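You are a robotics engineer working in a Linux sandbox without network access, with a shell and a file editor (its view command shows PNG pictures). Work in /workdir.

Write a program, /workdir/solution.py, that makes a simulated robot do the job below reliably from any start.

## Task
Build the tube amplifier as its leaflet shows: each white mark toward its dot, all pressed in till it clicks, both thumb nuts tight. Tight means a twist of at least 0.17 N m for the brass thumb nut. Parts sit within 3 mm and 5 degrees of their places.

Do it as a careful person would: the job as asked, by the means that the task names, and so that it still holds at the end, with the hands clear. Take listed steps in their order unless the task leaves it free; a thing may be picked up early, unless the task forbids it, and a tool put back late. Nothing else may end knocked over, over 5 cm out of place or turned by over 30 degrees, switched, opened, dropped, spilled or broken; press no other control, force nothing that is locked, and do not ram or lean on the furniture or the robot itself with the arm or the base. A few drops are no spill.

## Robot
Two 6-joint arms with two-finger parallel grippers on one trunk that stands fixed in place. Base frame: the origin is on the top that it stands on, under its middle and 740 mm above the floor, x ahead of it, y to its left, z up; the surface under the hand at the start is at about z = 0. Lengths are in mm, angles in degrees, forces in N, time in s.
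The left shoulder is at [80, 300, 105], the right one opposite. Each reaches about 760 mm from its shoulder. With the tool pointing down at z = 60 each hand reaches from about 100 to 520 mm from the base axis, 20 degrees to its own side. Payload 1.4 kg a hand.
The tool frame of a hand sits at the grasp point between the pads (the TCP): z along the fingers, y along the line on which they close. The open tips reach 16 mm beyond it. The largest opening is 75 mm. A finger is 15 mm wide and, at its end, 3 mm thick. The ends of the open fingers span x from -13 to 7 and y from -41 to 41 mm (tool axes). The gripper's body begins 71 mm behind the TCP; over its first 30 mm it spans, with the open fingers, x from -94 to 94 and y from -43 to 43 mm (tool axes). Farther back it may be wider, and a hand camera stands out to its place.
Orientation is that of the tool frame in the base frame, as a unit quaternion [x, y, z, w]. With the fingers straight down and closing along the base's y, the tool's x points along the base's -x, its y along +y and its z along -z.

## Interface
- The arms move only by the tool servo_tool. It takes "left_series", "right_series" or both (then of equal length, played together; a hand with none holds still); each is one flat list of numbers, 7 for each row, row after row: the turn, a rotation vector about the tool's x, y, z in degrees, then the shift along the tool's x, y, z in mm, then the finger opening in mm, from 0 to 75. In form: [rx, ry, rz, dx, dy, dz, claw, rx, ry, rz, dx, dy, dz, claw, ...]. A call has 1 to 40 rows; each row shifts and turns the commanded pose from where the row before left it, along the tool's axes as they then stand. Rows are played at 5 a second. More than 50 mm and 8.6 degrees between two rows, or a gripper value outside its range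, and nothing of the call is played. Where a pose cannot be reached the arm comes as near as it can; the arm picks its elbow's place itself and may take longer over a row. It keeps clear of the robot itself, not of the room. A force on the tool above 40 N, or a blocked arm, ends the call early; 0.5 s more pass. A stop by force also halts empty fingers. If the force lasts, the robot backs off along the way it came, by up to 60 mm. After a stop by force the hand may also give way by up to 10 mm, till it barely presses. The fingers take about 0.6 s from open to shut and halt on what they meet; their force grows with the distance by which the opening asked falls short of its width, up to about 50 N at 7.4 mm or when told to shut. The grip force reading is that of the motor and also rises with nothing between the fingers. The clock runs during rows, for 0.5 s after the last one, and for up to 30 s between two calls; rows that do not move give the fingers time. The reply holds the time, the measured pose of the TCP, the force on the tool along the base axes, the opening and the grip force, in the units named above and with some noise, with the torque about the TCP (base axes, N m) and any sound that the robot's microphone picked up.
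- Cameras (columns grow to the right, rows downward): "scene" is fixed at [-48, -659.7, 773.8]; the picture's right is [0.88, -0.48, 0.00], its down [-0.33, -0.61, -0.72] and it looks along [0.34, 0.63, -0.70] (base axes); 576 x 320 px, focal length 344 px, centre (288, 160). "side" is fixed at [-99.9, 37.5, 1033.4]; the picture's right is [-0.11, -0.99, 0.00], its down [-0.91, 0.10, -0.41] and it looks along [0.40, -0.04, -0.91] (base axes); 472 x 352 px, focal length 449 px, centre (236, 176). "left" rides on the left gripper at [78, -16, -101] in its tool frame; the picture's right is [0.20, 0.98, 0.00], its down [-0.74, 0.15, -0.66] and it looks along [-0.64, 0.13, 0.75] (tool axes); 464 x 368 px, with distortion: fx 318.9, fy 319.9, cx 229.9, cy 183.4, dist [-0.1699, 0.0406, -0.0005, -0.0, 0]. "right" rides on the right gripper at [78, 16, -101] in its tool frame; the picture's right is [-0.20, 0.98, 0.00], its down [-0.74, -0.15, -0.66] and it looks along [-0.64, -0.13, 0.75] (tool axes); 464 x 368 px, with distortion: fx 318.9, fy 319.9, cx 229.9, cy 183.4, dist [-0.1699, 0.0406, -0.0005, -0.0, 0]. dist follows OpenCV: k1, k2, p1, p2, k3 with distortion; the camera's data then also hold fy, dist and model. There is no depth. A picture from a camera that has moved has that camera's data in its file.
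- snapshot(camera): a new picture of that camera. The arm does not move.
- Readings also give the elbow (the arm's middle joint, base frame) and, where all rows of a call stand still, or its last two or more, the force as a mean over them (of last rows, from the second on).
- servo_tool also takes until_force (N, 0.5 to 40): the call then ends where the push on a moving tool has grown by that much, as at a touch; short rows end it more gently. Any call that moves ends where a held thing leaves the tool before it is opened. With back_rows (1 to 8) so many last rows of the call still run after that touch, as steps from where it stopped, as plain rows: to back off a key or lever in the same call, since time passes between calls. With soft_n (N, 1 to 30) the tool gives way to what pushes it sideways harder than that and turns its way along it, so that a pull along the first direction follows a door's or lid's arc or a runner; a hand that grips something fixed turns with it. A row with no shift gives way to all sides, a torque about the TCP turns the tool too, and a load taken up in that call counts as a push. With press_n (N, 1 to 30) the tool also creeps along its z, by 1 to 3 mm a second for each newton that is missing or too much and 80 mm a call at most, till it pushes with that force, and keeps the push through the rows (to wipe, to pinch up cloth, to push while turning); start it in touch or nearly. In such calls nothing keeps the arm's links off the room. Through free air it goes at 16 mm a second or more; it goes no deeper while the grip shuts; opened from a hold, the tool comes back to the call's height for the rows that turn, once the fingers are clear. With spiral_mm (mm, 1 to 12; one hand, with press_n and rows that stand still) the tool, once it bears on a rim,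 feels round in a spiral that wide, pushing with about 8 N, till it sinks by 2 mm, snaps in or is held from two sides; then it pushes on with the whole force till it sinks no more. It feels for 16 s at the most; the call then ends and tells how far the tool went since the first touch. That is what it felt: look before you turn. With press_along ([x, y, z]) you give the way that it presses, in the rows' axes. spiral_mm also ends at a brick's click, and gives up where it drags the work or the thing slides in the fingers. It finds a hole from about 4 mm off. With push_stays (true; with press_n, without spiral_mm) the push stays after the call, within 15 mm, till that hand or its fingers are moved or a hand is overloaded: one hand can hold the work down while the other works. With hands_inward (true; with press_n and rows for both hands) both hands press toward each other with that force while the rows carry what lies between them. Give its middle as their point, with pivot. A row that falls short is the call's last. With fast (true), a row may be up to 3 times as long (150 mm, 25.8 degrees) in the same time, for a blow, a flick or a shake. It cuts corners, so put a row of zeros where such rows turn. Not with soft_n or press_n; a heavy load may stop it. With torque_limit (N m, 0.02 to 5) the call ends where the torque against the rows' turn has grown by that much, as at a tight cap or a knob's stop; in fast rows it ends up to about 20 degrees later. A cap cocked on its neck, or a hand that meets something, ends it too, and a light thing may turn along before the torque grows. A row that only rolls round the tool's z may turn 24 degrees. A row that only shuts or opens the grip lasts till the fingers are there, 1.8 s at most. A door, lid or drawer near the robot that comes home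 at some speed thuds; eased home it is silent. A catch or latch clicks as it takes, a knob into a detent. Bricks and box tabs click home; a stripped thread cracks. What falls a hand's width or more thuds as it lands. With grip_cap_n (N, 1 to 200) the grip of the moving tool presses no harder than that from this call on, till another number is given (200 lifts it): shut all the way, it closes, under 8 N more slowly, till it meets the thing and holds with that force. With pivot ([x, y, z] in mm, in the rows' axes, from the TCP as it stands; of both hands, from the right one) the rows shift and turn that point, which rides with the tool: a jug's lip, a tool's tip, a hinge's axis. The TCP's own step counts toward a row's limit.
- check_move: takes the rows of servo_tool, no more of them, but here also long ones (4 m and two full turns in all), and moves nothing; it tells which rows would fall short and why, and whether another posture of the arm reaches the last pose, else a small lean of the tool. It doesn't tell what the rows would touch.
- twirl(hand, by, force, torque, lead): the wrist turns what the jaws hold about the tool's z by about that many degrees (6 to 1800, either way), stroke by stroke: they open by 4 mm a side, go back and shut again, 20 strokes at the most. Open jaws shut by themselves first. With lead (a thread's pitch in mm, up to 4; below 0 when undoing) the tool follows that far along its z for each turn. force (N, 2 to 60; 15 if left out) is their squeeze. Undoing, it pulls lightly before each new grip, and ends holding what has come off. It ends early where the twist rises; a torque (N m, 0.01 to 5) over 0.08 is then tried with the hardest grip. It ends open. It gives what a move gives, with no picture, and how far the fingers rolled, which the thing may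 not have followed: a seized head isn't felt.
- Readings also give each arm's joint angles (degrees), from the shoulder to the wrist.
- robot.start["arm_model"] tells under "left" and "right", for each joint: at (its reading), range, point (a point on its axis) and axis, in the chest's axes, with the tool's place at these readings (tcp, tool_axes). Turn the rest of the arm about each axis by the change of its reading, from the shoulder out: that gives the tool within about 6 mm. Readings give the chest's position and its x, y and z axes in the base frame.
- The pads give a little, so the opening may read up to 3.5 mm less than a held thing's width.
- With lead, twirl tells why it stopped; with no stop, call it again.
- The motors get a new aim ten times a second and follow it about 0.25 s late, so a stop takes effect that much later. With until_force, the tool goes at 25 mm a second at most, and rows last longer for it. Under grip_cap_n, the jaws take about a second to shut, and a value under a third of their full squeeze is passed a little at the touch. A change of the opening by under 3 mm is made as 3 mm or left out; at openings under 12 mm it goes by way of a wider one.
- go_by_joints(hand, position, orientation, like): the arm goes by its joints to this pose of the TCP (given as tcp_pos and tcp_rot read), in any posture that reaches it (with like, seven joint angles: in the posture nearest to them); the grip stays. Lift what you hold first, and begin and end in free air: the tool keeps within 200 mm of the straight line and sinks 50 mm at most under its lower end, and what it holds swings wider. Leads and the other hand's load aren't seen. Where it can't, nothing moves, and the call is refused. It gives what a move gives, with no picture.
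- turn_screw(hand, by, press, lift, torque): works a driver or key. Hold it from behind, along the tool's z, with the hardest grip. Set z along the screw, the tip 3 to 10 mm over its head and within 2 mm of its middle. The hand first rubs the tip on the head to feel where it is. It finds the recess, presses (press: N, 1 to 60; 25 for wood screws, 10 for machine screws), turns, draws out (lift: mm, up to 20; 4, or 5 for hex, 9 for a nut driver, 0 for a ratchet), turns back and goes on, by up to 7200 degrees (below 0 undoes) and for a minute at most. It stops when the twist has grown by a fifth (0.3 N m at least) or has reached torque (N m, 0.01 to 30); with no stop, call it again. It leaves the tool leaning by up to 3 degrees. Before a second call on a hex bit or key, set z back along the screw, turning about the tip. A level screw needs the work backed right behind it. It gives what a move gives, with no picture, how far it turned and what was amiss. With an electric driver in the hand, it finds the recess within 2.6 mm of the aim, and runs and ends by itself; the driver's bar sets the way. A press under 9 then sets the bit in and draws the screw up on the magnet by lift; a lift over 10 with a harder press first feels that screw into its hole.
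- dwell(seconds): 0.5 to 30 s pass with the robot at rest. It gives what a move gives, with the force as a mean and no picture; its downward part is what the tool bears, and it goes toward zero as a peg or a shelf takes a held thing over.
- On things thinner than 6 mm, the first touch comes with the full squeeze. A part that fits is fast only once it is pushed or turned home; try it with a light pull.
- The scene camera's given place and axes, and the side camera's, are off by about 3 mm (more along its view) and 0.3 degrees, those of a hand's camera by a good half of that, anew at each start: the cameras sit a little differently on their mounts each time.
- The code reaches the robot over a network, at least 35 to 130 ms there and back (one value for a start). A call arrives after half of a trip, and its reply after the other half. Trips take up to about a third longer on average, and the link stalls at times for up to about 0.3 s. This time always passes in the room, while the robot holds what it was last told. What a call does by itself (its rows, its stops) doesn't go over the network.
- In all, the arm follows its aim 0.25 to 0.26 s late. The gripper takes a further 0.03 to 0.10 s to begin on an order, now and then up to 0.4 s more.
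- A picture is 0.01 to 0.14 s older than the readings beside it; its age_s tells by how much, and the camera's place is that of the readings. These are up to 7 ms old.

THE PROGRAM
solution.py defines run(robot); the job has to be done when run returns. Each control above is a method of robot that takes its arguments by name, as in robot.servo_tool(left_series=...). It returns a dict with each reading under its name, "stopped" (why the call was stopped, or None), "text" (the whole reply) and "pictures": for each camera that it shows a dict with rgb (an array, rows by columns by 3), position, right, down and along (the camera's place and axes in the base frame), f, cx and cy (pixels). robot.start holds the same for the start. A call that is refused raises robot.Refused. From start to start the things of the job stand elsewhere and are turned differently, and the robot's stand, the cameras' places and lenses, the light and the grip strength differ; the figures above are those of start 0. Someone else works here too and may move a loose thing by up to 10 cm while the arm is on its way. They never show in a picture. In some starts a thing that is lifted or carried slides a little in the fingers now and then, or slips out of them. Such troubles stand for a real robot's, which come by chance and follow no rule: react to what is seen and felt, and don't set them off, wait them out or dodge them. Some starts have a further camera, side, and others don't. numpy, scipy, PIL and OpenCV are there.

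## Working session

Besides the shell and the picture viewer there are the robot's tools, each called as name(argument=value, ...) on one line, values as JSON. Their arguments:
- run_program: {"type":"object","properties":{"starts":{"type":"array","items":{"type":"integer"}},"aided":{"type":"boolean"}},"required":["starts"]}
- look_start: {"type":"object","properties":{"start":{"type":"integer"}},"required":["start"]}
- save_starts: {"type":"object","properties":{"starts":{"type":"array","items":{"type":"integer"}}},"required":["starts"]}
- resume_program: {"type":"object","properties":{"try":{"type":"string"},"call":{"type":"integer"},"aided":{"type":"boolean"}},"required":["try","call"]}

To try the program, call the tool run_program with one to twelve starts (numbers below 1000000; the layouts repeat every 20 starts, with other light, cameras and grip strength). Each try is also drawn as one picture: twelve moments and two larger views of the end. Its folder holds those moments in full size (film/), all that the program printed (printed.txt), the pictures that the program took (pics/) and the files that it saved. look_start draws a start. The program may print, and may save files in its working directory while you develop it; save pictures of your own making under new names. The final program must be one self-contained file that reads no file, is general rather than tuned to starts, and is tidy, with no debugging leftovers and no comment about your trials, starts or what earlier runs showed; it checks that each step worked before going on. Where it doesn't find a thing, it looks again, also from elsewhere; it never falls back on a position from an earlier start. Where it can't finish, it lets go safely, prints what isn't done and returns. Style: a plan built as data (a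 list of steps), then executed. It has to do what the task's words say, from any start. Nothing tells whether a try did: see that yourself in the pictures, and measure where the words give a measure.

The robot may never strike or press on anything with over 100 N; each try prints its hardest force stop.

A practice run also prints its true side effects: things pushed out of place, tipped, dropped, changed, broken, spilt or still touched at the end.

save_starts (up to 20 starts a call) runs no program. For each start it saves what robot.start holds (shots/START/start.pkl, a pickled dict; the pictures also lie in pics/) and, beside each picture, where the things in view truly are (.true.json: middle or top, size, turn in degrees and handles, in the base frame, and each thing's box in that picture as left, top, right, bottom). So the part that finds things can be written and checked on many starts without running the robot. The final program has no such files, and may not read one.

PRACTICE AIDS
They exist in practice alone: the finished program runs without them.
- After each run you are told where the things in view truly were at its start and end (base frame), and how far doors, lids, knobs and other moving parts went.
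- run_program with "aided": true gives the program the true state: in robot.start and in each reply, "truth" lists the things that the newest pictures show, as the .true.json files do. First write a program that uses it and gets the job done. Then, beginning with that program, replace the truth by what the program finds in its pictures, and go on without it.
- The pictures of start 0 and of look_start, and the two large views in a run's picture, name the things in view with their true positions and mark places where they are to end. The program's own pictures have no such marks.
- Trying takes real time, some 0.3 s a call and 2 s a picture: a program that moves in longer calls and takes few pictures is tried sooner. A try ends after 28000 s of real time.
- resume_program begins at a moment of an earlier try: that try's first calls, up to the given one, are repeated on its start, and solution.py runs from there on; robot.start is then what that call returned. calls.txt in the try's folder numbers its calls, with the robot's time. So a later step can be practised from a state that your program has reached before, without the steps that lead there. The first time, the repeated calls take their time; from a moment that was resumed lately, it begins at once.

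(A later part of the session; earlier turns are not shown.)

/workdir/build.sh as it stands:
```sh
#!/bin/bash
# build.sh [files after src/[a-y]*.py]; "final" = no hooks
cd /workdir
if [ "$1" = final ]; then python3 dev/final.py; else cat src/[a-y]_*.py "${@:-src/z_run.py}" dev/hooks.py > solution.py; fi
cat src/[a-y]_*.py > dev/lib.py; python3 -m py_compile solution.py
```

```bash
cd /workdir && sed -n 301,600p src/h_hands.py; cat src/z_run.py
```

```text
            say('  seen', view.n, round(seen.merit, 2))
        return bool(found)

    def check_neighbours(self, view, part):
        """Makes sure that the loose parts that show round this one are where they were."""
        for other in self.standing(part):
            pillars = self.pillars(other)
            if (not other.fitted and not other.lying and other.kind is not BAR
                    and np.linalg.norm(other.place - part.place) < 130
                    and share_in_view(view, other, pillars) >= 0.8
                    and not search(view, other.kind.plain, other.place, 6, pillars, 4)):
                self.miss(other)
                raise Trouble("a %s is not where it was" % other.kind.name)

    def pick(self, way):
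        """Takes a part and lifts it clear."""
        arm, part = way.arm, way.part
        if arm is None:
            raise Trouble("there is no way to hold a part")
        kind, planned = part.kind, part.pose
        levels = [planned[2, 3]] if part.lying else kind.levels
        lowest = min(levels, key=lambda level: abs(level - planned[2, 3])) - 2.0

        def over(rise):
            pose = shifted(part.pose, UP * (rise + max(0.0, lowest - part.place[2])))
            return pose @ way.grasp @ frame((0, -arm.middle, 0))

        say(kind.name, arm.name, round(way.cost, 1), 'yaw', round(yaw_of(part.pose @ way.grasp)), round(yaw_of(way.goal @ way.grasp)), 'lean', round(lean_of(way.grasp)), part.place)
        self.give_room(arm)
        arm.claw, high = min(arm.OPEN, kind.width + 24), over(part.overhang + 25)
        places = [high[:3, 3] - turn(UP * yaw_of(high))[:, 0] * back for back in (30, 15, 0)]
        before = within_reach(arm, places, yaw_of(high), lean_of(high), (5.0, 2.5))
        self.attempted = over(0)
        self.travel(arm, over(35) if before is None else before)
        for rise, reach in ((20, 15), (0, 6)):
            view = arm.look()
            if not self.sight_part(view, part, reach):
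                self.miss(part)
                raise Trouble("the %s is not where it was" % kind.name)
            if rise:
                self.check_neighbours(view, part)
            if abs(gap(planned, part.pose)[5]) > 15:
                raise Trouble("the %s is not turned as it was taken to be" % kind.name)
            arm.move(over(rise), step=10, rest=1)
        arm.settle(over(0), 1.2, 3)
        say('  at', gap(planned, part.pose), gap(over(0), arm.pose))
        if np.linalg.norm(gap(arm.pose, over(0))[:3]) > 5:
            raise Trouble("the hand does not get to the %s" % kind.name)
        arm.fingers(0, 4)
        if abs(arm.opening - kind.width) > 3:
            raise Trouble("the fingers missed the %s" % kind.name)
        arm.part, arm.hold = part, squared_up(kind, inverse(arm.pose) @ part.pose)
        arm.taken = shifted(arm.hold, [0, arm.middle, 0])
        arm.nudge(UP * (kind.depth + 21), step=6)
        self.sight_held(arm, arm.look())
        arm.middle += 0.6 * (carry(arm.hold, UP * kind.grip)[1] - arm.middle)
        shortfall = part.place[2] + kind.depth + 8 - (arm.pose @ arm.hold)[2, 3]
        if shortfall > 0:
            arm.nudge(UP * shortfall, step=6)
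        save_state(self, 'picked')

    def sight_held(self, arm, view):
        """Brings the pose of the part in the hand up to date."""
        kind = arm.part.kind if arm.part.turned else arm.part.kind.fallen
        if abs(arm.opening - kind.width) > 3:
            raise Trouble("the %s is lost" % kind.name)
        seen = fit_held(view, kind, arm.taken)
        if seen.merit < 0.7:
            needed = seen.merit + 0.15
            for hold, doubt in slid_holds(view, kind, arm.taken):
                other = fit_held(view, kind, hold)
                if other.merit - doubt > needed:
                    seen, needed = other, other.merit - doubt
                    say('  SLID', gap(arm.taken, inverse(view.tool) @ other.pose))
                    arm.taken = inverse(view.tool) @ other.pose
        say('  held', view.n, round(seen.merit, 2), gap(arm.taken, inverse(view.tool) @ seen.pose))
        if seen.merit > 0.5:
            arm.hold = inverse(view.tool) @ seen.pose

    def lower(self, arm, home, weight=1.0, rim=np.inf):
        """Lets the held part down in small steps, keeping it over its home, till it bears.

        Well above the rim, a lag is more likely the joints' friction. The hand's aim is left
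        by weight below where the hand ends.
        """
        asked = rise = gap(home, arm.pose @ arm.hold)[2]
        while rise - asked < (4.0 if rise < rim + 3 else 8.0) and asked > -1.0:
            miss = gap(arm.pose, shifted(home, UP * rise) @ inverse(arm.hold))
            arm.nudge(0.6 * miss - [0, 0, 2.5, 0, 0, 0], step=2.0)
            asked, rise = asked - 2.5, gap(home, arm.pose @ arm.hold)[2]
            say('  down', round(asked, 1), gap(home, arm.pose @ arm.hold), arm.read('contact_force'))
        arm.nudge(UP * max(0.0, rise - asked - weight))
        return rise

    def let_go(self, arm, pose):
        """Leaves the held part at a pose and draws back."""
        part = arm.part
        arm.fingers(part.kind.width + 14, 3)
        part.pose, arm.part, arm.hold = pose, None, None
        self.draw_back(arm, part.overhang + 20)

    def set_down(self, arm, pose):
        """Puts the held part down on a free place, or in a hole of its rack."""
        def hand_at(rise):
            return shifted(pose, UP * rise) @ inverse(arm.hold)

        kind = arm.part.kind
        depth = kind.depth
        self.travel(arm, hand_at(depth + 20))
        self.sight_held(arm, arm.look())
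        for x, y, _ in TRIES[1:]:
            arm.move(shifted(hand_at(depth + 6), (x, y, 0)), step=6)
            arm.settle(shifted(hand_at(depth + 6), (x, y, 0)), 1.2, 3)
            if self.lower(arm, shifted(pose, (x, y, -5))) < 10 or not kind.racked:
                self.let_go(arm, pose)
                return
        raise Trouble("the %s can't be set down" % kind.name)


class Fitter(Hands):
    """Fits the parts that are plugged or pushed on."""

    def sight_chassis(self, view):
        """How the chassis appears displaced in this view; None where it does not show."""
        covered = [socket for socket in SOCKETS + COLLARS if self.beneath(self.on_chassis(*socket))]
        arm = self.arms[view.hand]
        held = [Part(arm.part.kind, view.tool @ arm.hold).pillar] if arm.part else []
        fit = track_chassis(view, self.chassis, 1.0, self.pillars() + held, covered)
        say('  chassis', view.n, fit and (fit.count, round(fit.support, 2), gap(self.chassis, fit.pose)))
        return fit and fit.pose @ inverse(self.chassis)

    def confirm_chassis(self, arm):
        """How the chassis appears displaced when it is seen from the front."""
        places = [self.on_chassis(-95, 30 * arm.side, z)[:3, 3] for z in (130, 150, 170)]
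        poses = (within_reach(arm, [place], yaw_of(self.chassis), 10) for place in places)
        self.travel(arm, next((pose for pose in poses if pose is not None and clearance(
            carry(pose, hand_and_load(arm)), self.blocks()) > 10), None))
        seen = self.sight_chassis(arm.look())
        say('NOTE confirmed chassis', seen is not None)
        if seen is None:
            self.doubted = True
            raise Trouble("the chassis is not where it was")
        return seen

    def insert(self, arm, slot, home):
        """Steers the held part into its slot, till it rests there. Tells where its home truly is."""
        def hand_at(rise):
            return shifted(target, UP * rise) @ inverse(arm.hold)

        def approach():
            high = hand_at(start + 22)
            self.travel(arm, high if arm.chain.reaches(high) else hand_at(start + 10))

        seen, target, start = None, home, slot.rim + slot.over
        approach()
        others = self.things(*self.beneath(home))
        for x, y, yaw in TRIES:
            for rise, within in ((start + 7, 2.5), (start + 4, 1.0)):
                view = arm.look()
                self.sight_held(arm, view)
                now = self.sight_chassis(view)
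                if now is None and seen is None:
                    now = self.confirm_chassis(arm)
                    approach()
                seen = seen if now is None else now
                target = nudged(seen @ home, np.array([x, y, 0, 0, 0, yaw]))
                points = carry(hand_at(0), hand_points(arm, slot.kind.width))
                if not arm.chain.reaches(hand_at(0), 0.5) or clearance(points, others) < -1:
                    raise Trouble("the %s does not sit right in the fingers" % slot.kind.name)
                arm.settle(hand_at(rise), within)
            self.lower(arm, target, rim=slot.rim)
            if self.press(arm, target, (6, 10)) < 8 or self.link.heard("snap"):
                return target
            start = slot.rim
            arm.move(hand_at(start + 6), step=5)
        raise Trouble("the %s does not go in" % slot)

    def press(self, arm, home, forces):
        """Presses straight down, ever harder till a click. Tells how far above home the part is."""
        rest, lever = arm.aim, home[:3, 3] - arm.pose[:3, 3]
        last, sunk, rise = 0, 0.0, gap(home, arm.pose @ arm.hold)[2]

        def push(pushes, pause=0):
            arm.play([arm.chain.loaded(rest, lever, -UP * newtons) for newtons in pushes], pause)

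        for force in forces:
            if self.link.heard("snap") or rise < -9:
                break
            try:
                push(np.arange((last if sunk < 5 else 0) + 2, force + 1, 2), 1)
            except Stopped as stop:
                say('  STOP', stop)
                return gap(home, arm.pose @ arm.hold)[2]
            sunk = rise - gap(home, arm.pose @ arm.hold)[2]
            rest, last, rise = shifted(rest, -UP * sunk), force, rise - sunk
            say('  press', force, gap(home, arm.pose @ arm.hold), arm.read('contact_force'), self.link.sounds)
        rest = shifted(rest, UP * 0.08 * last)
        push(np.linspace(last, 0, 5)[1:])
        return rise

    def sight_seat(self, arm, part):
        """How far above its home a fitted part shows; None where it does not."""
        view = arm.look()
        seen = self.sight_chassis(view)
        home = part.pose if seen is None else seen @ part.pose
        fits = (fit_part(view, part.kind, shifted(home, UP * rise), [1, 1, 2, 1, 1, 3],
                         self.pillars(part)) for rise in (0, 4, 8, 12))
        best = max(fits, key=lambda fit: fit.merit)
        say('  home', view.n, round(best.merit, 2), gap(home, best.pose))
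        return gap(home, best.pose)[2] if best.merit > 0.5 else None

    def push_home(self, arm, part, forces):
        """Presses on a fitted part's top with the finger tips, for where it slides in their grip."""
        top, opening = carry(part.pose, UP * part.kind.height), round(0.4 * part.kind.width)
        others, choices = self.things(part, *self.beneath(part.pose)), []
        for yaw, lean in itertools.product(range(-60, 61, 15), range(6, 46, 6)):
            pose = tool_pose(top, yaw_of(self.chassis) + yaw, lean) @ frame(-TIP - (0, arm.middle, 0))
            cost = self.awkwardness(arm, pose, opening, 30, others) + (yaw / 40) ** 2
            if np.isfinite(cost):
                choices.append((cost + self.strain(arm, pose, top), len(choices), pose))
        if not choices:
            raise Trouble("no hand gets on top of the %s" % part.kind.name)
        pose = min(choices)[2]
        self.travel(arm, shifted(pose, UP * 30))
        seen = self.sight_chassis(arm.look())
        home, arm.hold = part.pose if seen is None else seen @ part.pose, inverse(pose) @ part.pose
        arm.fingers(opening)
        arm.settle(shifted(home, UP * 18) @ inverse(arm.hold))
        self.lower(arm, home)
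        self.press(arm, home, forces)
        arm.hold = None
        self.draw_back(arm, 25)
        arm.fingers(part.kind.width + 14)

    def fit(self, slot):
        """Brings a part into its slot, and sees to it that it is all the way home."""
        forces = FORCES if slot.clicks else FORCES[:3]
        if not self.part_in(slot):
            way = self.fetch(slot, slot.rim + slot.over + 12)
            self.link.sounds.clear()
            self.press(way.arm, self.insert(way.arm, slot, way.goal), forces)
            say('RESULT', slot, self.link.sounds)
            way.part.fitted = True
            self.let_go(way.arm, way.goal)
        part = self.part_in(slot)
        arm = min(self.arms.values(), key=lambda arm: np.linalg.norm(arm.pose[:3, 3] - part.place))
        for pushes in range(3):
            if self.link.heard("snap"):
                return
            rise = self.sight_seat(arm, part)
            if rise is not None and rise < 2.2 and (pushes == 2 or not slot.clicks):
                return
            if pushes < 2:
                say('NOTE push home', slot, rise)
                self.push_home(arm, part, (6, 10, *forces))
        raise Trouble("the %s is not home" % slot)


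# ---------------------------------------------------------------- the plan

@dataclass(frozen=True)
class Step:
    name: str
    action: Callable
    slot: Slot = None

    def take(self, builder):
        self.action(builder, *([self.slot] if self.slot else []))


def fitting(action, *slot, **more):
    slot = Slot(*slot, **more)
    return Step("fit the %s" % slot, action, slot)


# Getting ready, the leaflet's steps in their order, and clearing the hands.
PLAN = [
    Step("calibrate the arms", Builder.calibrate),
    Step("find the parts", Builder.survey),
    *(fitting(Builder.fit, TRANSFORMER, SOCKETS[i], SOCKET_Z, 14.4) for i in (0, 3)),
    *(fitting(Builder.fit, CAPACITOR, SOCKETS[i], SOCKET_Z, 14.4) for i in (2, 1)),
    fitting(Builder.fit, POWER_TUBE, SOCKETS[4], SOCKET_Z, 14.4),
    fitting(Builder.fit, RECTIFIER, SOCKETS[5], SOCKET_Z, 14.4),
    fitting(Builder.fit, POWER_TUBE, SOCKETS[6], SOCKET_Z, 14.4),
    *(fitting(Builder.fit, SMALL_TUBE, COLLARS[i], 0.0, 12.1, over=5) for i in (2, 0, 1)),
    *(fitting(Builder.fit, SHIELD, collar, FLANGE_Z, 12.1, over=36, clicks=False)
      for collar in COLLARS),
    *(fitting(Builder.fit, KNOB, SHAFTS[i], 1.0, 14.3) for i in (1, 0)),
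    fitting(Builder.fit_bar, BAR, (0, 0), POST_Z, STUD_Z - POST_Z, clicks=False),
    *(fitting(Builder.fit_nut, NUT, POSTS[i], POST_Z + BAR.height, 7.0, clicks=False)
      for i in (1, 0)),
    Step("take the hands clear", Builder.withdraw),
]
ATTEMPTS = 8


def attempt(builder, step, troubled=False):
    """Takes a step, and after trouble takes it again. Tells whether it worked."""
    for _ in range(ATTEMPTS):
        try:
            if troubled:
                builder.recover()
            if troubled and step.slot:
                builder.look_again()
            save_state(builder, step.name)
            step.take(builder)
            return True
        except Trouble as trouble:
            print("%s: %s" % (step.name, trouble))
            say('TROUBLE', step.name, trouble); on_trouble(builder)
            troubled = True
    return False


def run(robot):
    builder = Builder(robot, [step.slot for step in PLAN if step.slot])
    steps = list(PLAN)
    steps = steps[resumed(builder):]  # dev
    while steps and attempt(builder, steps[0]):
        steps.pop(0)
    if steps and attempt(builder, steps[-1], troubled=True):
        steps.pop()
    for step in steps:
        print("not done:", step.name)
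```

```bash
cd /workdir && cat src/i_guard.py src/j_nuts.py; ./build.sh; rm -f dev/resume.txt.bak
```

```text
# ---------------------------------------------------------------- the guard bar

def stud_outline(eye):
    """The edges of a post, from the top of its stud."""
    axis, shoulder = np.zeros(2), POST_Z - STUD_Z
    return np.vstack([flanks(eye, axis, POST_R, -45, shoulder - 2, 2.0),
                      near_rim(eye, UP * shoulder, POST_R, 130, 1.5),
                      flanks(eye, axis, STUD_R - 0.1, shoulder + 1, -2, 1.2),
                      far_rim(eye, np.zeros(3), STUD_R - 0.9, 80, 0.8)])


def end_outline(eye, side):
    """The edges of one end of the bar, from the hole at that end."""
    hole, half = POSTS[0][1], BAR.radius
    shape, tip = BAR.body(eye, 2.0), side * (BAR.length - hole)
    shapes = [shape[shape[:, 1] * side > 20] - [0, side * hole, 0, 0, 0, 0]]
    if (eye[1] - tip) * side > 10:
        shapes.append(stroke((-half, tip, 0.2), (half, tip, 0.2), 2.0))
    if eye[0] < -half - 10:
        shapes.append(stroke((-half, tip, 0.2), (-half, -side * 60, 0.2), 5.0))
    return np.vstack(shapes)


def end_of(arm):
    """The frame of the bar's hole on an arm's side, and of the post for it."""
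    return frame((0, arm.side * POSTS[0][1], 0))


def sight_end(arm, view, end, spread, pillars=()):
    """The frame of the bar's hole on an arm's side as its view has it, near a known one; or None."""
    fit = max((fit_outline(view, end @ frame((x, y, 0)), lambda eye: end_outline(eye, arm.side),
                           spread, (12, 8, 5, 3, 2), pillars, prior=end)
               for x, y in ((0, 0), (4, 4), (4, -4), (-4, 4), (-4, -4))), key=lambda fit: fit.count)
    say('  end', arm.name, view.n, fit.count, round(fit.support, 2), gap(end, fit.pose))
    return fit.pose if fit.support > 0.55 and fit.count > 30 else None


def sight_stud(view, post, pillars):
    """A post's pose at its shoulder as a view has it, near a known one; or None."""
    stud = post @ frame(UP * (STUD_Z - POST_Z))
    fit = max((fit_outline(view, shifted(stud, aside * view.pose[:3, 0]), stud_outline,
                           [2, 2, 0.7, 0.2, 0.2, 0.1], (8, 5, 3, 2), pillars, prior=stud)
               for aside in (0, 2.5, -2.5, 5, -5)), key=lambda fit: fit.count)
    say('  post', view.hand, view.n, fit.count, round(fit.support, 2), gap(stud, fit.pose))
    return fit.pose @ frame(UP * (POST_Z - STUD_Z)) if fit.support > 0.6 else None


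class Guard(Fitter):
    """Lays the guard bar on its posts, with a hand at each end."""

    def together(self, goals, step=12.0):
        """Takes hands to true poses at once."""
        moves = {arm: (arm.aim, arm.as_read(goal)) for arm, goal in goals.items()}
        count = max(len(between(*move, step, 4.0)) for move in moves.values())
        self.link.play({arm: [nudged(start, gap(start, end) * (i + 1) / count) for i in range(count)]
                        for arm, (start, end) in moves.items()}, 1)

    def nudge_bar(self, steps, rest=0):
        """Commands the bar through steps about its middle, each from where it is now."""
        middle = frame(np.mean([(arm.pose @ arm.hold)[:3, 3] for arm in self.arms.values()], 0))
        self.link.play({arm: [nudged(middle, step) @ inverse(middle) @ arm.aim for step in steps]
                        for arm in self.arms.values()}, rest)

    def bar_misses(self, homes):
        """How far each hole lies from its home."""
        return np.array([gap(home, arm.pose @ arm.hold @ end_of(arm)) for arm, home in homes.items()])

    def bar_step(self, misses):
        """The step about the bar's middle that makes up for the misses of its two holes."""
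        along, (left, right) = self.chassis[:3, 1], misses[:, :3]
        swing = np.degrees(np.cross(along, left - right) / (2 * POSTS[0][1]))
        return -np.r_[(left + right) / 2, swing + along * (misses[:, 3:].mean(0) @ along)]

    def bar_grasp(self, arm, bar):
        """A hand's pose in the frame of the bar's hole, with which it also gets to the post."""
        end, post = bar.pose @ end_of(arm), self.on_chassis(0, 0, POST_Z) @ end_of(arm)
        lift = 8.5 if bar.place[2] < BAR.stands - 6 else 0.0
        for inward, lean in itertools.product((47, 35, 60), (30, 34, 26, 38, 22)):
            grasp = frame((0, -inward * arm.side, lift)) @ grasp_of(BAR, -90 * arm.side, lean)
            if all(arm.chain.reaches(shifted(pose, UP * rise) @ grasp, 1.5)
                   for pose, rise in ((end, 0), (end, 40), (post, 19))):
                return grasp
        raise Trouble("the %s hand can't take the guard bar" % arm.name)

    def pick_bar(self, bar):
        if abs(wrap(yaw_of(bar.pose) - yaw_of(self.chassis))) > 90:
            bar.pose = bar.pose @ upright((0, 0, 0), 180)
        ends = {arm: bar.pose @ end_of(arm) for arm in self.arms.values()}
        grasps = {arm: self.bar_grasp(arm, bar) @ frame((0, -arm.middle, 0)) for arm in ends}

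        def over(arm, rise):
            return upright(ends[arm][:3, 3] + UP * rise, yaw_of(ends[arm])) @ grasps[arm]

        for arm in ends:
            arm.claw = 62.0
            self.travel(arm, over(arm, 40))
        for rise in (18, 0):
            for arm in ends:
                ends[arm] = sight_end(arm, arm.look(), ends[arm], [3, 3, 3, 1.2, 1.2, 1.2])
                if ends[arm] is None:
                    self.miss(bar)
                    raise Trouble("the guard bar is not where it was")
            self.together({arm: over(arm, rise) for arm in ends}, 8.0)
        for arm in ends:
            arm.settle(over(arm, 0), 1.0, 3)
        self.grip_bar(ends, 0.0)
        if any(abs(arm.opening - BAR.width) > 3 for arm in ends):
            raise Trouble("the fingers missed the guard bar")
        for arm, end in ends.items():
            arm.part, arm.hold = bar, inverse(arm.pose) @ end @ inverse(end_of(arm))
        self.nudge_bar([np.r_[0, 0, rise, 0, 0, 0] for rise in range(5, 41, 5)])
        self.sight_bar()

    def grip_bar(self, arms, opening):
        for arm in arms:
            arm.claw = opening
        self.link.play({arm: [] for arm in arms}, 4)

    def sight_bar(self):
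        """Brings the bar's pose in both hands up to date, and gives their views."""
        views = {}
        for arm in self.arms.values():
            view = views[arm] = arm.look()
            end = sight_end(arm, view, view.tool @ arm.hold @ end_of(arm), [2, 2, 2, 0.8, 0.8, 0.8])
            if end is None or abs(arm.opening - BAR.width) > 3:
                raise Trouble("the guard bar is not as it was in the %s hand" % arm.name)
            arm.hold = inverse(view.tool) @ end @ inverse(end_of(arm))
        return views

    def sight_posts(self, homes):
        """Brings up to date where the bar's holes belong."""
        for arm, view in self.sight_bar().items():
            x, y, z = (view.tool @ arm.hold @ end_of(arm))[:3, 3]
            post = sight_stud(view, homes[arm], [(x, y, BAR.radius - 1, z, z + BAR.height)])
            homes[arm] = homes[arm] if post is None else post

    def bar_to(self, homes, offset, step=12.0):
        self.together({arm: home @ frame(offset) @ inverse(arm.hold @ end_of(arm))
                       for arm, home in homes.items()}, step)

    def settle_bar(self, homes, rise, within=0.7, tries=4):
        for _ in range(tries):
            misses = self.bar_misses(homes) - [0, 0, rise, 0, 0, 0]
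            say('  misses', misses.ravel())
            if np.abs(misses[:, :3]).max() < within:
                break
            self.nudge_bar([0.7 * self.bar_step(misses)])

    def lower_bar(self, homes):
        """Lets the bar down in small steps, its holes over their homes. Tells if it got there."""
        for asked in np.arange(13, -4, -2.0):
            misses = self.bar_misses(homes)
            if misses[:, 2].max() > asked + 8:
                break
            self.nudge_bar([self.bar_step(misses * [0.6, 0.6, 0, 0, 0, 0] + [0, 0, 2, 0, 0, 0])])
            say('  down', asked, self.bar_misses(homes).ravel(), *[arm.read('contact_force') for arm in homes])
        self.sight_bar()
        return self.bar_misses(homes)[:, 2].max() < 3

    def leave_bar(self, arms):
        self.grip_bar(arms, 60.0)
        for arm in arms:
            arm.part = arm.hold = None
        self.together({arm: shifted(arm.pose, UP * 25) for arm in arms}, 8.0)

    def put_bar_back(self, bar, arms):
        """Lays the bar where it was taken from, with the hands that still hold it."""
        x, _, z = self.from_chassis((arms[0].pose @ arms[0].hold)[:3, 3])
        homes = {arm: bar.pose @ end_of(arm) for arm in arms}
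        if x > -110 and z > 40:
            for ahead in (x, -100):
                self.bar_to({arm: self.on_chassis(0, 0, POST_Z) @ end_of(arm) for arm in arms},
                            (ahead, 0, 22), 8.0)
            self.bar_to(homes, (0, 0, 124))
        for rise, step in ((15, 10.0), (-1, 3.0)):
            self.bar_to(homes, (0, 0, rise), step)
        self.leave_bar(arms)

    def lay_bar(self, bar):
        self.pick_bar(bar)
        save_state(self, 'bar picked')
        homes = {arm: self.on_chassis(0, 0, POST_Z) @ end_of(arm) for arm in self.arms.values()}
        self.nudge_bar([np.r_[0, 0, rise, 0, 0, 0] for rise in range(12, 85, 12)])
        self.bar_to(homes, (-100, 0, 24))
        self.sight_bar()
        self.bar_to(homes, (-37, 0, 19))
        self.sight_posts(homes)
        self.bar_to(homes, (0, 0, 19), 6.0)
        for x, y in ((0, 0), (0, 0), (0, 1.5), (0, -1.5), (1.5, 0), (-1.5, 0), (0, 3), (0, -3)):
            self.sight_posts(homes)
            targets = {arm: home @ frame((x, y, 0)) for arm, home in homes.items()}
            self.settle_bar(targets, 15)
            if self.lower_bar(targets):
                bar.pose, bar.fitted = self.on_chassis(0, 0, POST_Z), True
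                self.leave_bar(list(homes))
                return
            back_up = self.bar_step(self.bar_misses(homes) - [0, 0, 20, 0, 0, 0])
            self.nudge_bar([back_up * share for share in (0.25, 0.5, 0.75, 1.0)], 1)
        raise Trouble("the guard bar does not go on its posts")

    def fit_bar(self, slot):
        """Lays the bar on its posts, and looks whether both its ends lie there."""
        if not self.part_in(slot):
            self.lay_bar(self.parts_for(slot)[0])
        for arm in self.arms.values():
            post = self.on_chassis(0, 0, POST_Z) @ end_of(arm)
            views = itertools.chain([arm.look()], self.looks(arm, [post[:3, 3]]))
            ends = (sight_end(arm, view, post, [3, 3, 3, 0.8, 0.8, 0.8]) for view in views)
            if not any(end is not None and abs(gap(post, end)[2]) < 6 for end in ends):
                raise Trouble("the guard bar does not lie on its %s post" % arm.name)


# ---------------------------------------------------------------- the thumb nuts

# The twists in N m at which a stroke ends, and to which a nut is then wound: 0.17 and a margin.
SNUG, TIGHT = 0.26, 0.31


def sweep(arm, hand):
    """The longest run of yaws, clockwise, for which an arm reaches the pose hand(yaw)."""
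    runs = itertools.groupby(range(150, -151, -5), lambda yaw: arm.chain.reaches(hand(yaw), 3.0))
    return max((list(run) for reached, run in runs if reached), key=len, default=[])


def turning_lean(arm, nut):
    """The least lean with which a hand can swing well round a nut at this pose."""
    return max(range(28, 45, 4),
               key=lambda lean: min(21, len(sweep(arm, lambda yaw: nut @ grasp_of(NUT, yaw, lean)))))


def swing(arm, hand, yaws, **options):
    """Swings the hand round the nut, keeping what its aim is off the first pose."""
    off = gap(arm.as_read(hand(yaws[0])), arm.aim)
    steps = np.linspace(yaws[0], yaws[-1], int(abs(yaws[0] - yaws[-1]) / 8.2) + 2)
    arm.play([nudged(arm.as_read(hand(yaw)), off) for yaw in steps[1:]], **options)


def wind(arm, hand, yaws, twist):
    """Turns the gripped nut slowly till it resists with this twist. Tells whether it did."""
    twists = [0.0]
    for yaw in np.arange(yaws[0], yaws[-1], -2.5):
        swing(arm, hand, [yaw, yaw - 2.5], rest=3)
        twists.append(arm.read("wrist_torque")[2])
        if np.mean(twists[-2:]) >= twist or len(twists) > 24 and max(twists) < 0.6 * twist:
            break
    say('  wound', round(twist, 2), np.array(twists) * 100)
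    return np.mean(twists[-2:]) >= twist


class Builder(Guard):
    """Screws the thumb nuts on, and gets out of trouble.

    The wrist can't stand over a post, so it swings round it.
    """

    def start_nut(self, arm, slot):
        """Sets the held nut on its stud and turns it, till a light pull shows that it has caught."""
        def hand(yaw, rise):
            spin = yaw - yaw_of(inverse(arm.hold))
            return post @ upright((x, y, BAR.height + rise), spin) @ inverse(arm.hold)

        post, x, y = self.on_chassis(*slot.place, POST_Z), 0, 0
        yaws = sweep(arm, lambda yaw: hand(yaw, 16))
        if len(yaws) < 8:
            raise Trouble("the %s hand has no room to turn the nut" % arm.name)
        self.travel(arm, hand(yaws[3], 25))
        for x, y, _ in TRIES:
            for rise in (16, 10):
                view = arm.look()
                self.sight_held(arm, view)
                end = sight_end(arm, view, post, [3, 3, 1, 0.3, 0.3, 0.5],
                                [Part(NUT, view.tool @ arm.hold).pillar])
                post = post if end is None else upright(end[:3, 3], yaw_of(post))
                arm.move(hand(yaws[0], rise), step=6)
                arm.settle(hand(yaws[0], rise), 1.0, 3)
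            self.lower(arm, hand(yaws[0], 0) @ arm.hold, 5.0)
            swing(arm, lambda yaw: hand(yaw, 6), yaws)
            if not arm.gives():
                arm.nudge(UP * -9, step=4)
                return
            arm.move(hand(yaws[-1], 16), step=4)
            swing(arm, lambda yaw: hand(yaw, 16), yaws[::-1])
        raise Trouble("the %s does not catch" % slot)

    def tighten(self, arm, nut, slot):
        """Turns a nut that has caught, stroke by stroke, till it is down and tight."""
        def hand(yaw):
            grasp = grasp_of(NUT, yaw, lean) @ frame((0, -arm.middle, 0))
            return upright(nut.place, yaw_of(self.chassis)) @ grasp

        lean = turning_lean(arm, upright(nut.place, yaw_of(self.chassis)))
        yaws, frictions, snug = sweep(arm, hand), [0.05], False
        if len(yaws) < 8:
            raise Trouble("the %s hand has no room to turn the nut" % arm.name)
        if np.linalg.norm(gap(arm.pose, hand(yaws[0]))[:3]) > 22:
            arm.claw = NUT.width + 16
            self.travel(arm, shifted(hand(yaws[len(yaws) // 2]), UP * 22))
            self.sight_part(arm.look(), nut, 8)
        for count in range(int(4000 / (yaws[0] - yaws[-1])) + 10):
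            arm.fingers(NUT.width + 16, 2)
            now = yaw_of(arm.pose) - yaw_of(self.chassis)
            back = np.linspace(now, yaws[0], int(abs(now - yaws[0]) / 7.5) + 2)
            arm.move(*map(hand, back), swing=8.3, rest=1)
            if count % 3 == 0 or snug:
                self.sight_part(arm.look(), nut, 5)
                say('  nut', count, gap(self.on_chassis(*slot.place, slot.seat), nut.pose)[:3], nut_truth(nut.place))
            arm.settle(hand(yaws[0]), 2.0, 2)
            arm.fingers(0, 3)
            if abs(arm.opening - NUT.width) > 3:
                if not self.sight_part(arm.look(), nut, 8):
                    self.miss(nut)
                raise Trouble("the fingers missed the %s" % slot)
            if snug:
                if wind(arm, hand, yaws, TIGHT + max(0.0, np.median(frictions))):
                    return
                snug = False
                continue
            try:
                swing(arm, hand, yaws, torque_limit=SNUG)
                frictions.append(arm.read("wrist_torque")[2])
            except Stopped:
                snug = True
                say('  stop', count, yaws[0] - yaw_of(arm.pose) + yaw_of(self.chassis))
        raise Trouble("the %s does not get tight" % slot)

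    def fit_nut(self, slot):
        """Screws a nut on, and looks whether it has come down on the bar."""
        home = self.on_chassis(*slot.place, slot.seat)
        arm = self.arm_at(home[:3, 3])
        if not self.part_in(slot):
            nut = self.fetch(slot, 20, turning_lean(arm, shifted(home, UP * 16))).part
            self.start_nut(arm, slot)
            nut.pose, nut.fitted = upright((arm.pose @ arm.hold)[:3, 3]), True
            arm.part = arm.hold = None
            save_state(self, 'caught')
        nut = self.part_in(slot)
        self.tighten(arm, nut, slot)
        arm.fingers(NUT.width + 16, 2)
        self.draw_back(arm, 25)
        view, post = arm.look(), self.on_chassis(*slot.place, POST_Z)
        self.sight_part(view, nut, 5)
        end = sight_end(arm, view, post, [3, 3, 1, 0.3, 0.3, 0.5], [nut.pillar])
        say('RESULT', slot, gap(home, nut.pose)[:3], gap(post if end is None else end, nut.pose)[:3] - UP * 5, nut_truth(nut.place))
        if gap(post if end is None else end, nut.pose)[2] > BAR.height + 3.5:
            raise Trouble("the %s has not come down on the bar" % slot)

    def release(self, arm):
        """Puts a held part back where it was; one that has gone into a slot stays there."""
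        part, pose = arm.part, arm.pose @ arm.hold
        for slot in self.slots:
            home = self.on_chassis(*slot.place, slot.seat)
            miss = gap(home, pose)
            depth = slot.rim + slot.over + 10 - miss[2]
            if slot.kind is not part.kind or np.linalg.norm(miss[:2]) > 6 or depth < 0:
                continue
            if part.kind is NUT and not arm.gives():
                arm.nudge(UP * -9, step=4)
                home = arm.pose @ arm.hold
            elif part.kind is NUT or miss[2] > slot.rim - 4:
                self.draw_back(arm, depth)
                break
            part.fitted = True
            return self.let_go(arm, home)
        return self.set_down(arm, part.pose)

    def recover(self):
        """Empties the hands and takes them up into free air."""
        self.shunned += [self.attempted] + [arm.pose for arm in self.arms.values()]
        for arm in self.arms.values():
            part = arm.part
            if part and abs(arm.opening - part.kind.width) > 3:
                pose, arm.part, arm.hold = arm.pose @ arm.hold, None, None
                if part in self.standing() and not part.fitted:
                    part.pose = pose
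                    self.miss(part)
        for arm in self.arms.values():
            if not arm.part and clearance(carry(arm.pose, hand_and_load(arm)), self.blocks()) < 15:
                arm.fingers(max(arm.opening + 12, arm.claw))
                self.draw_back(arm, 35)
        holding = [arm for arm in self.arms.values() if arm.part]
        if holding and holding[0].part.kind is BAR and holding[0].part.fitted:
            self.leave_bar(holding)
        elif holding and holding[0].part.kind is BAR:
            self.put_bar_back(holding[0].part, holding)
        elif holding:
            self.release(holding[0])

    def look_again(self):
        """Brings up to date what has turned out not to be where it was."""
        if self.doubted:
            self.follow_chassis()
            self.doubted = False
        self.gather()

    def withdraw(self):
        for arm in self.arms.values():
            self.park(arm)
```

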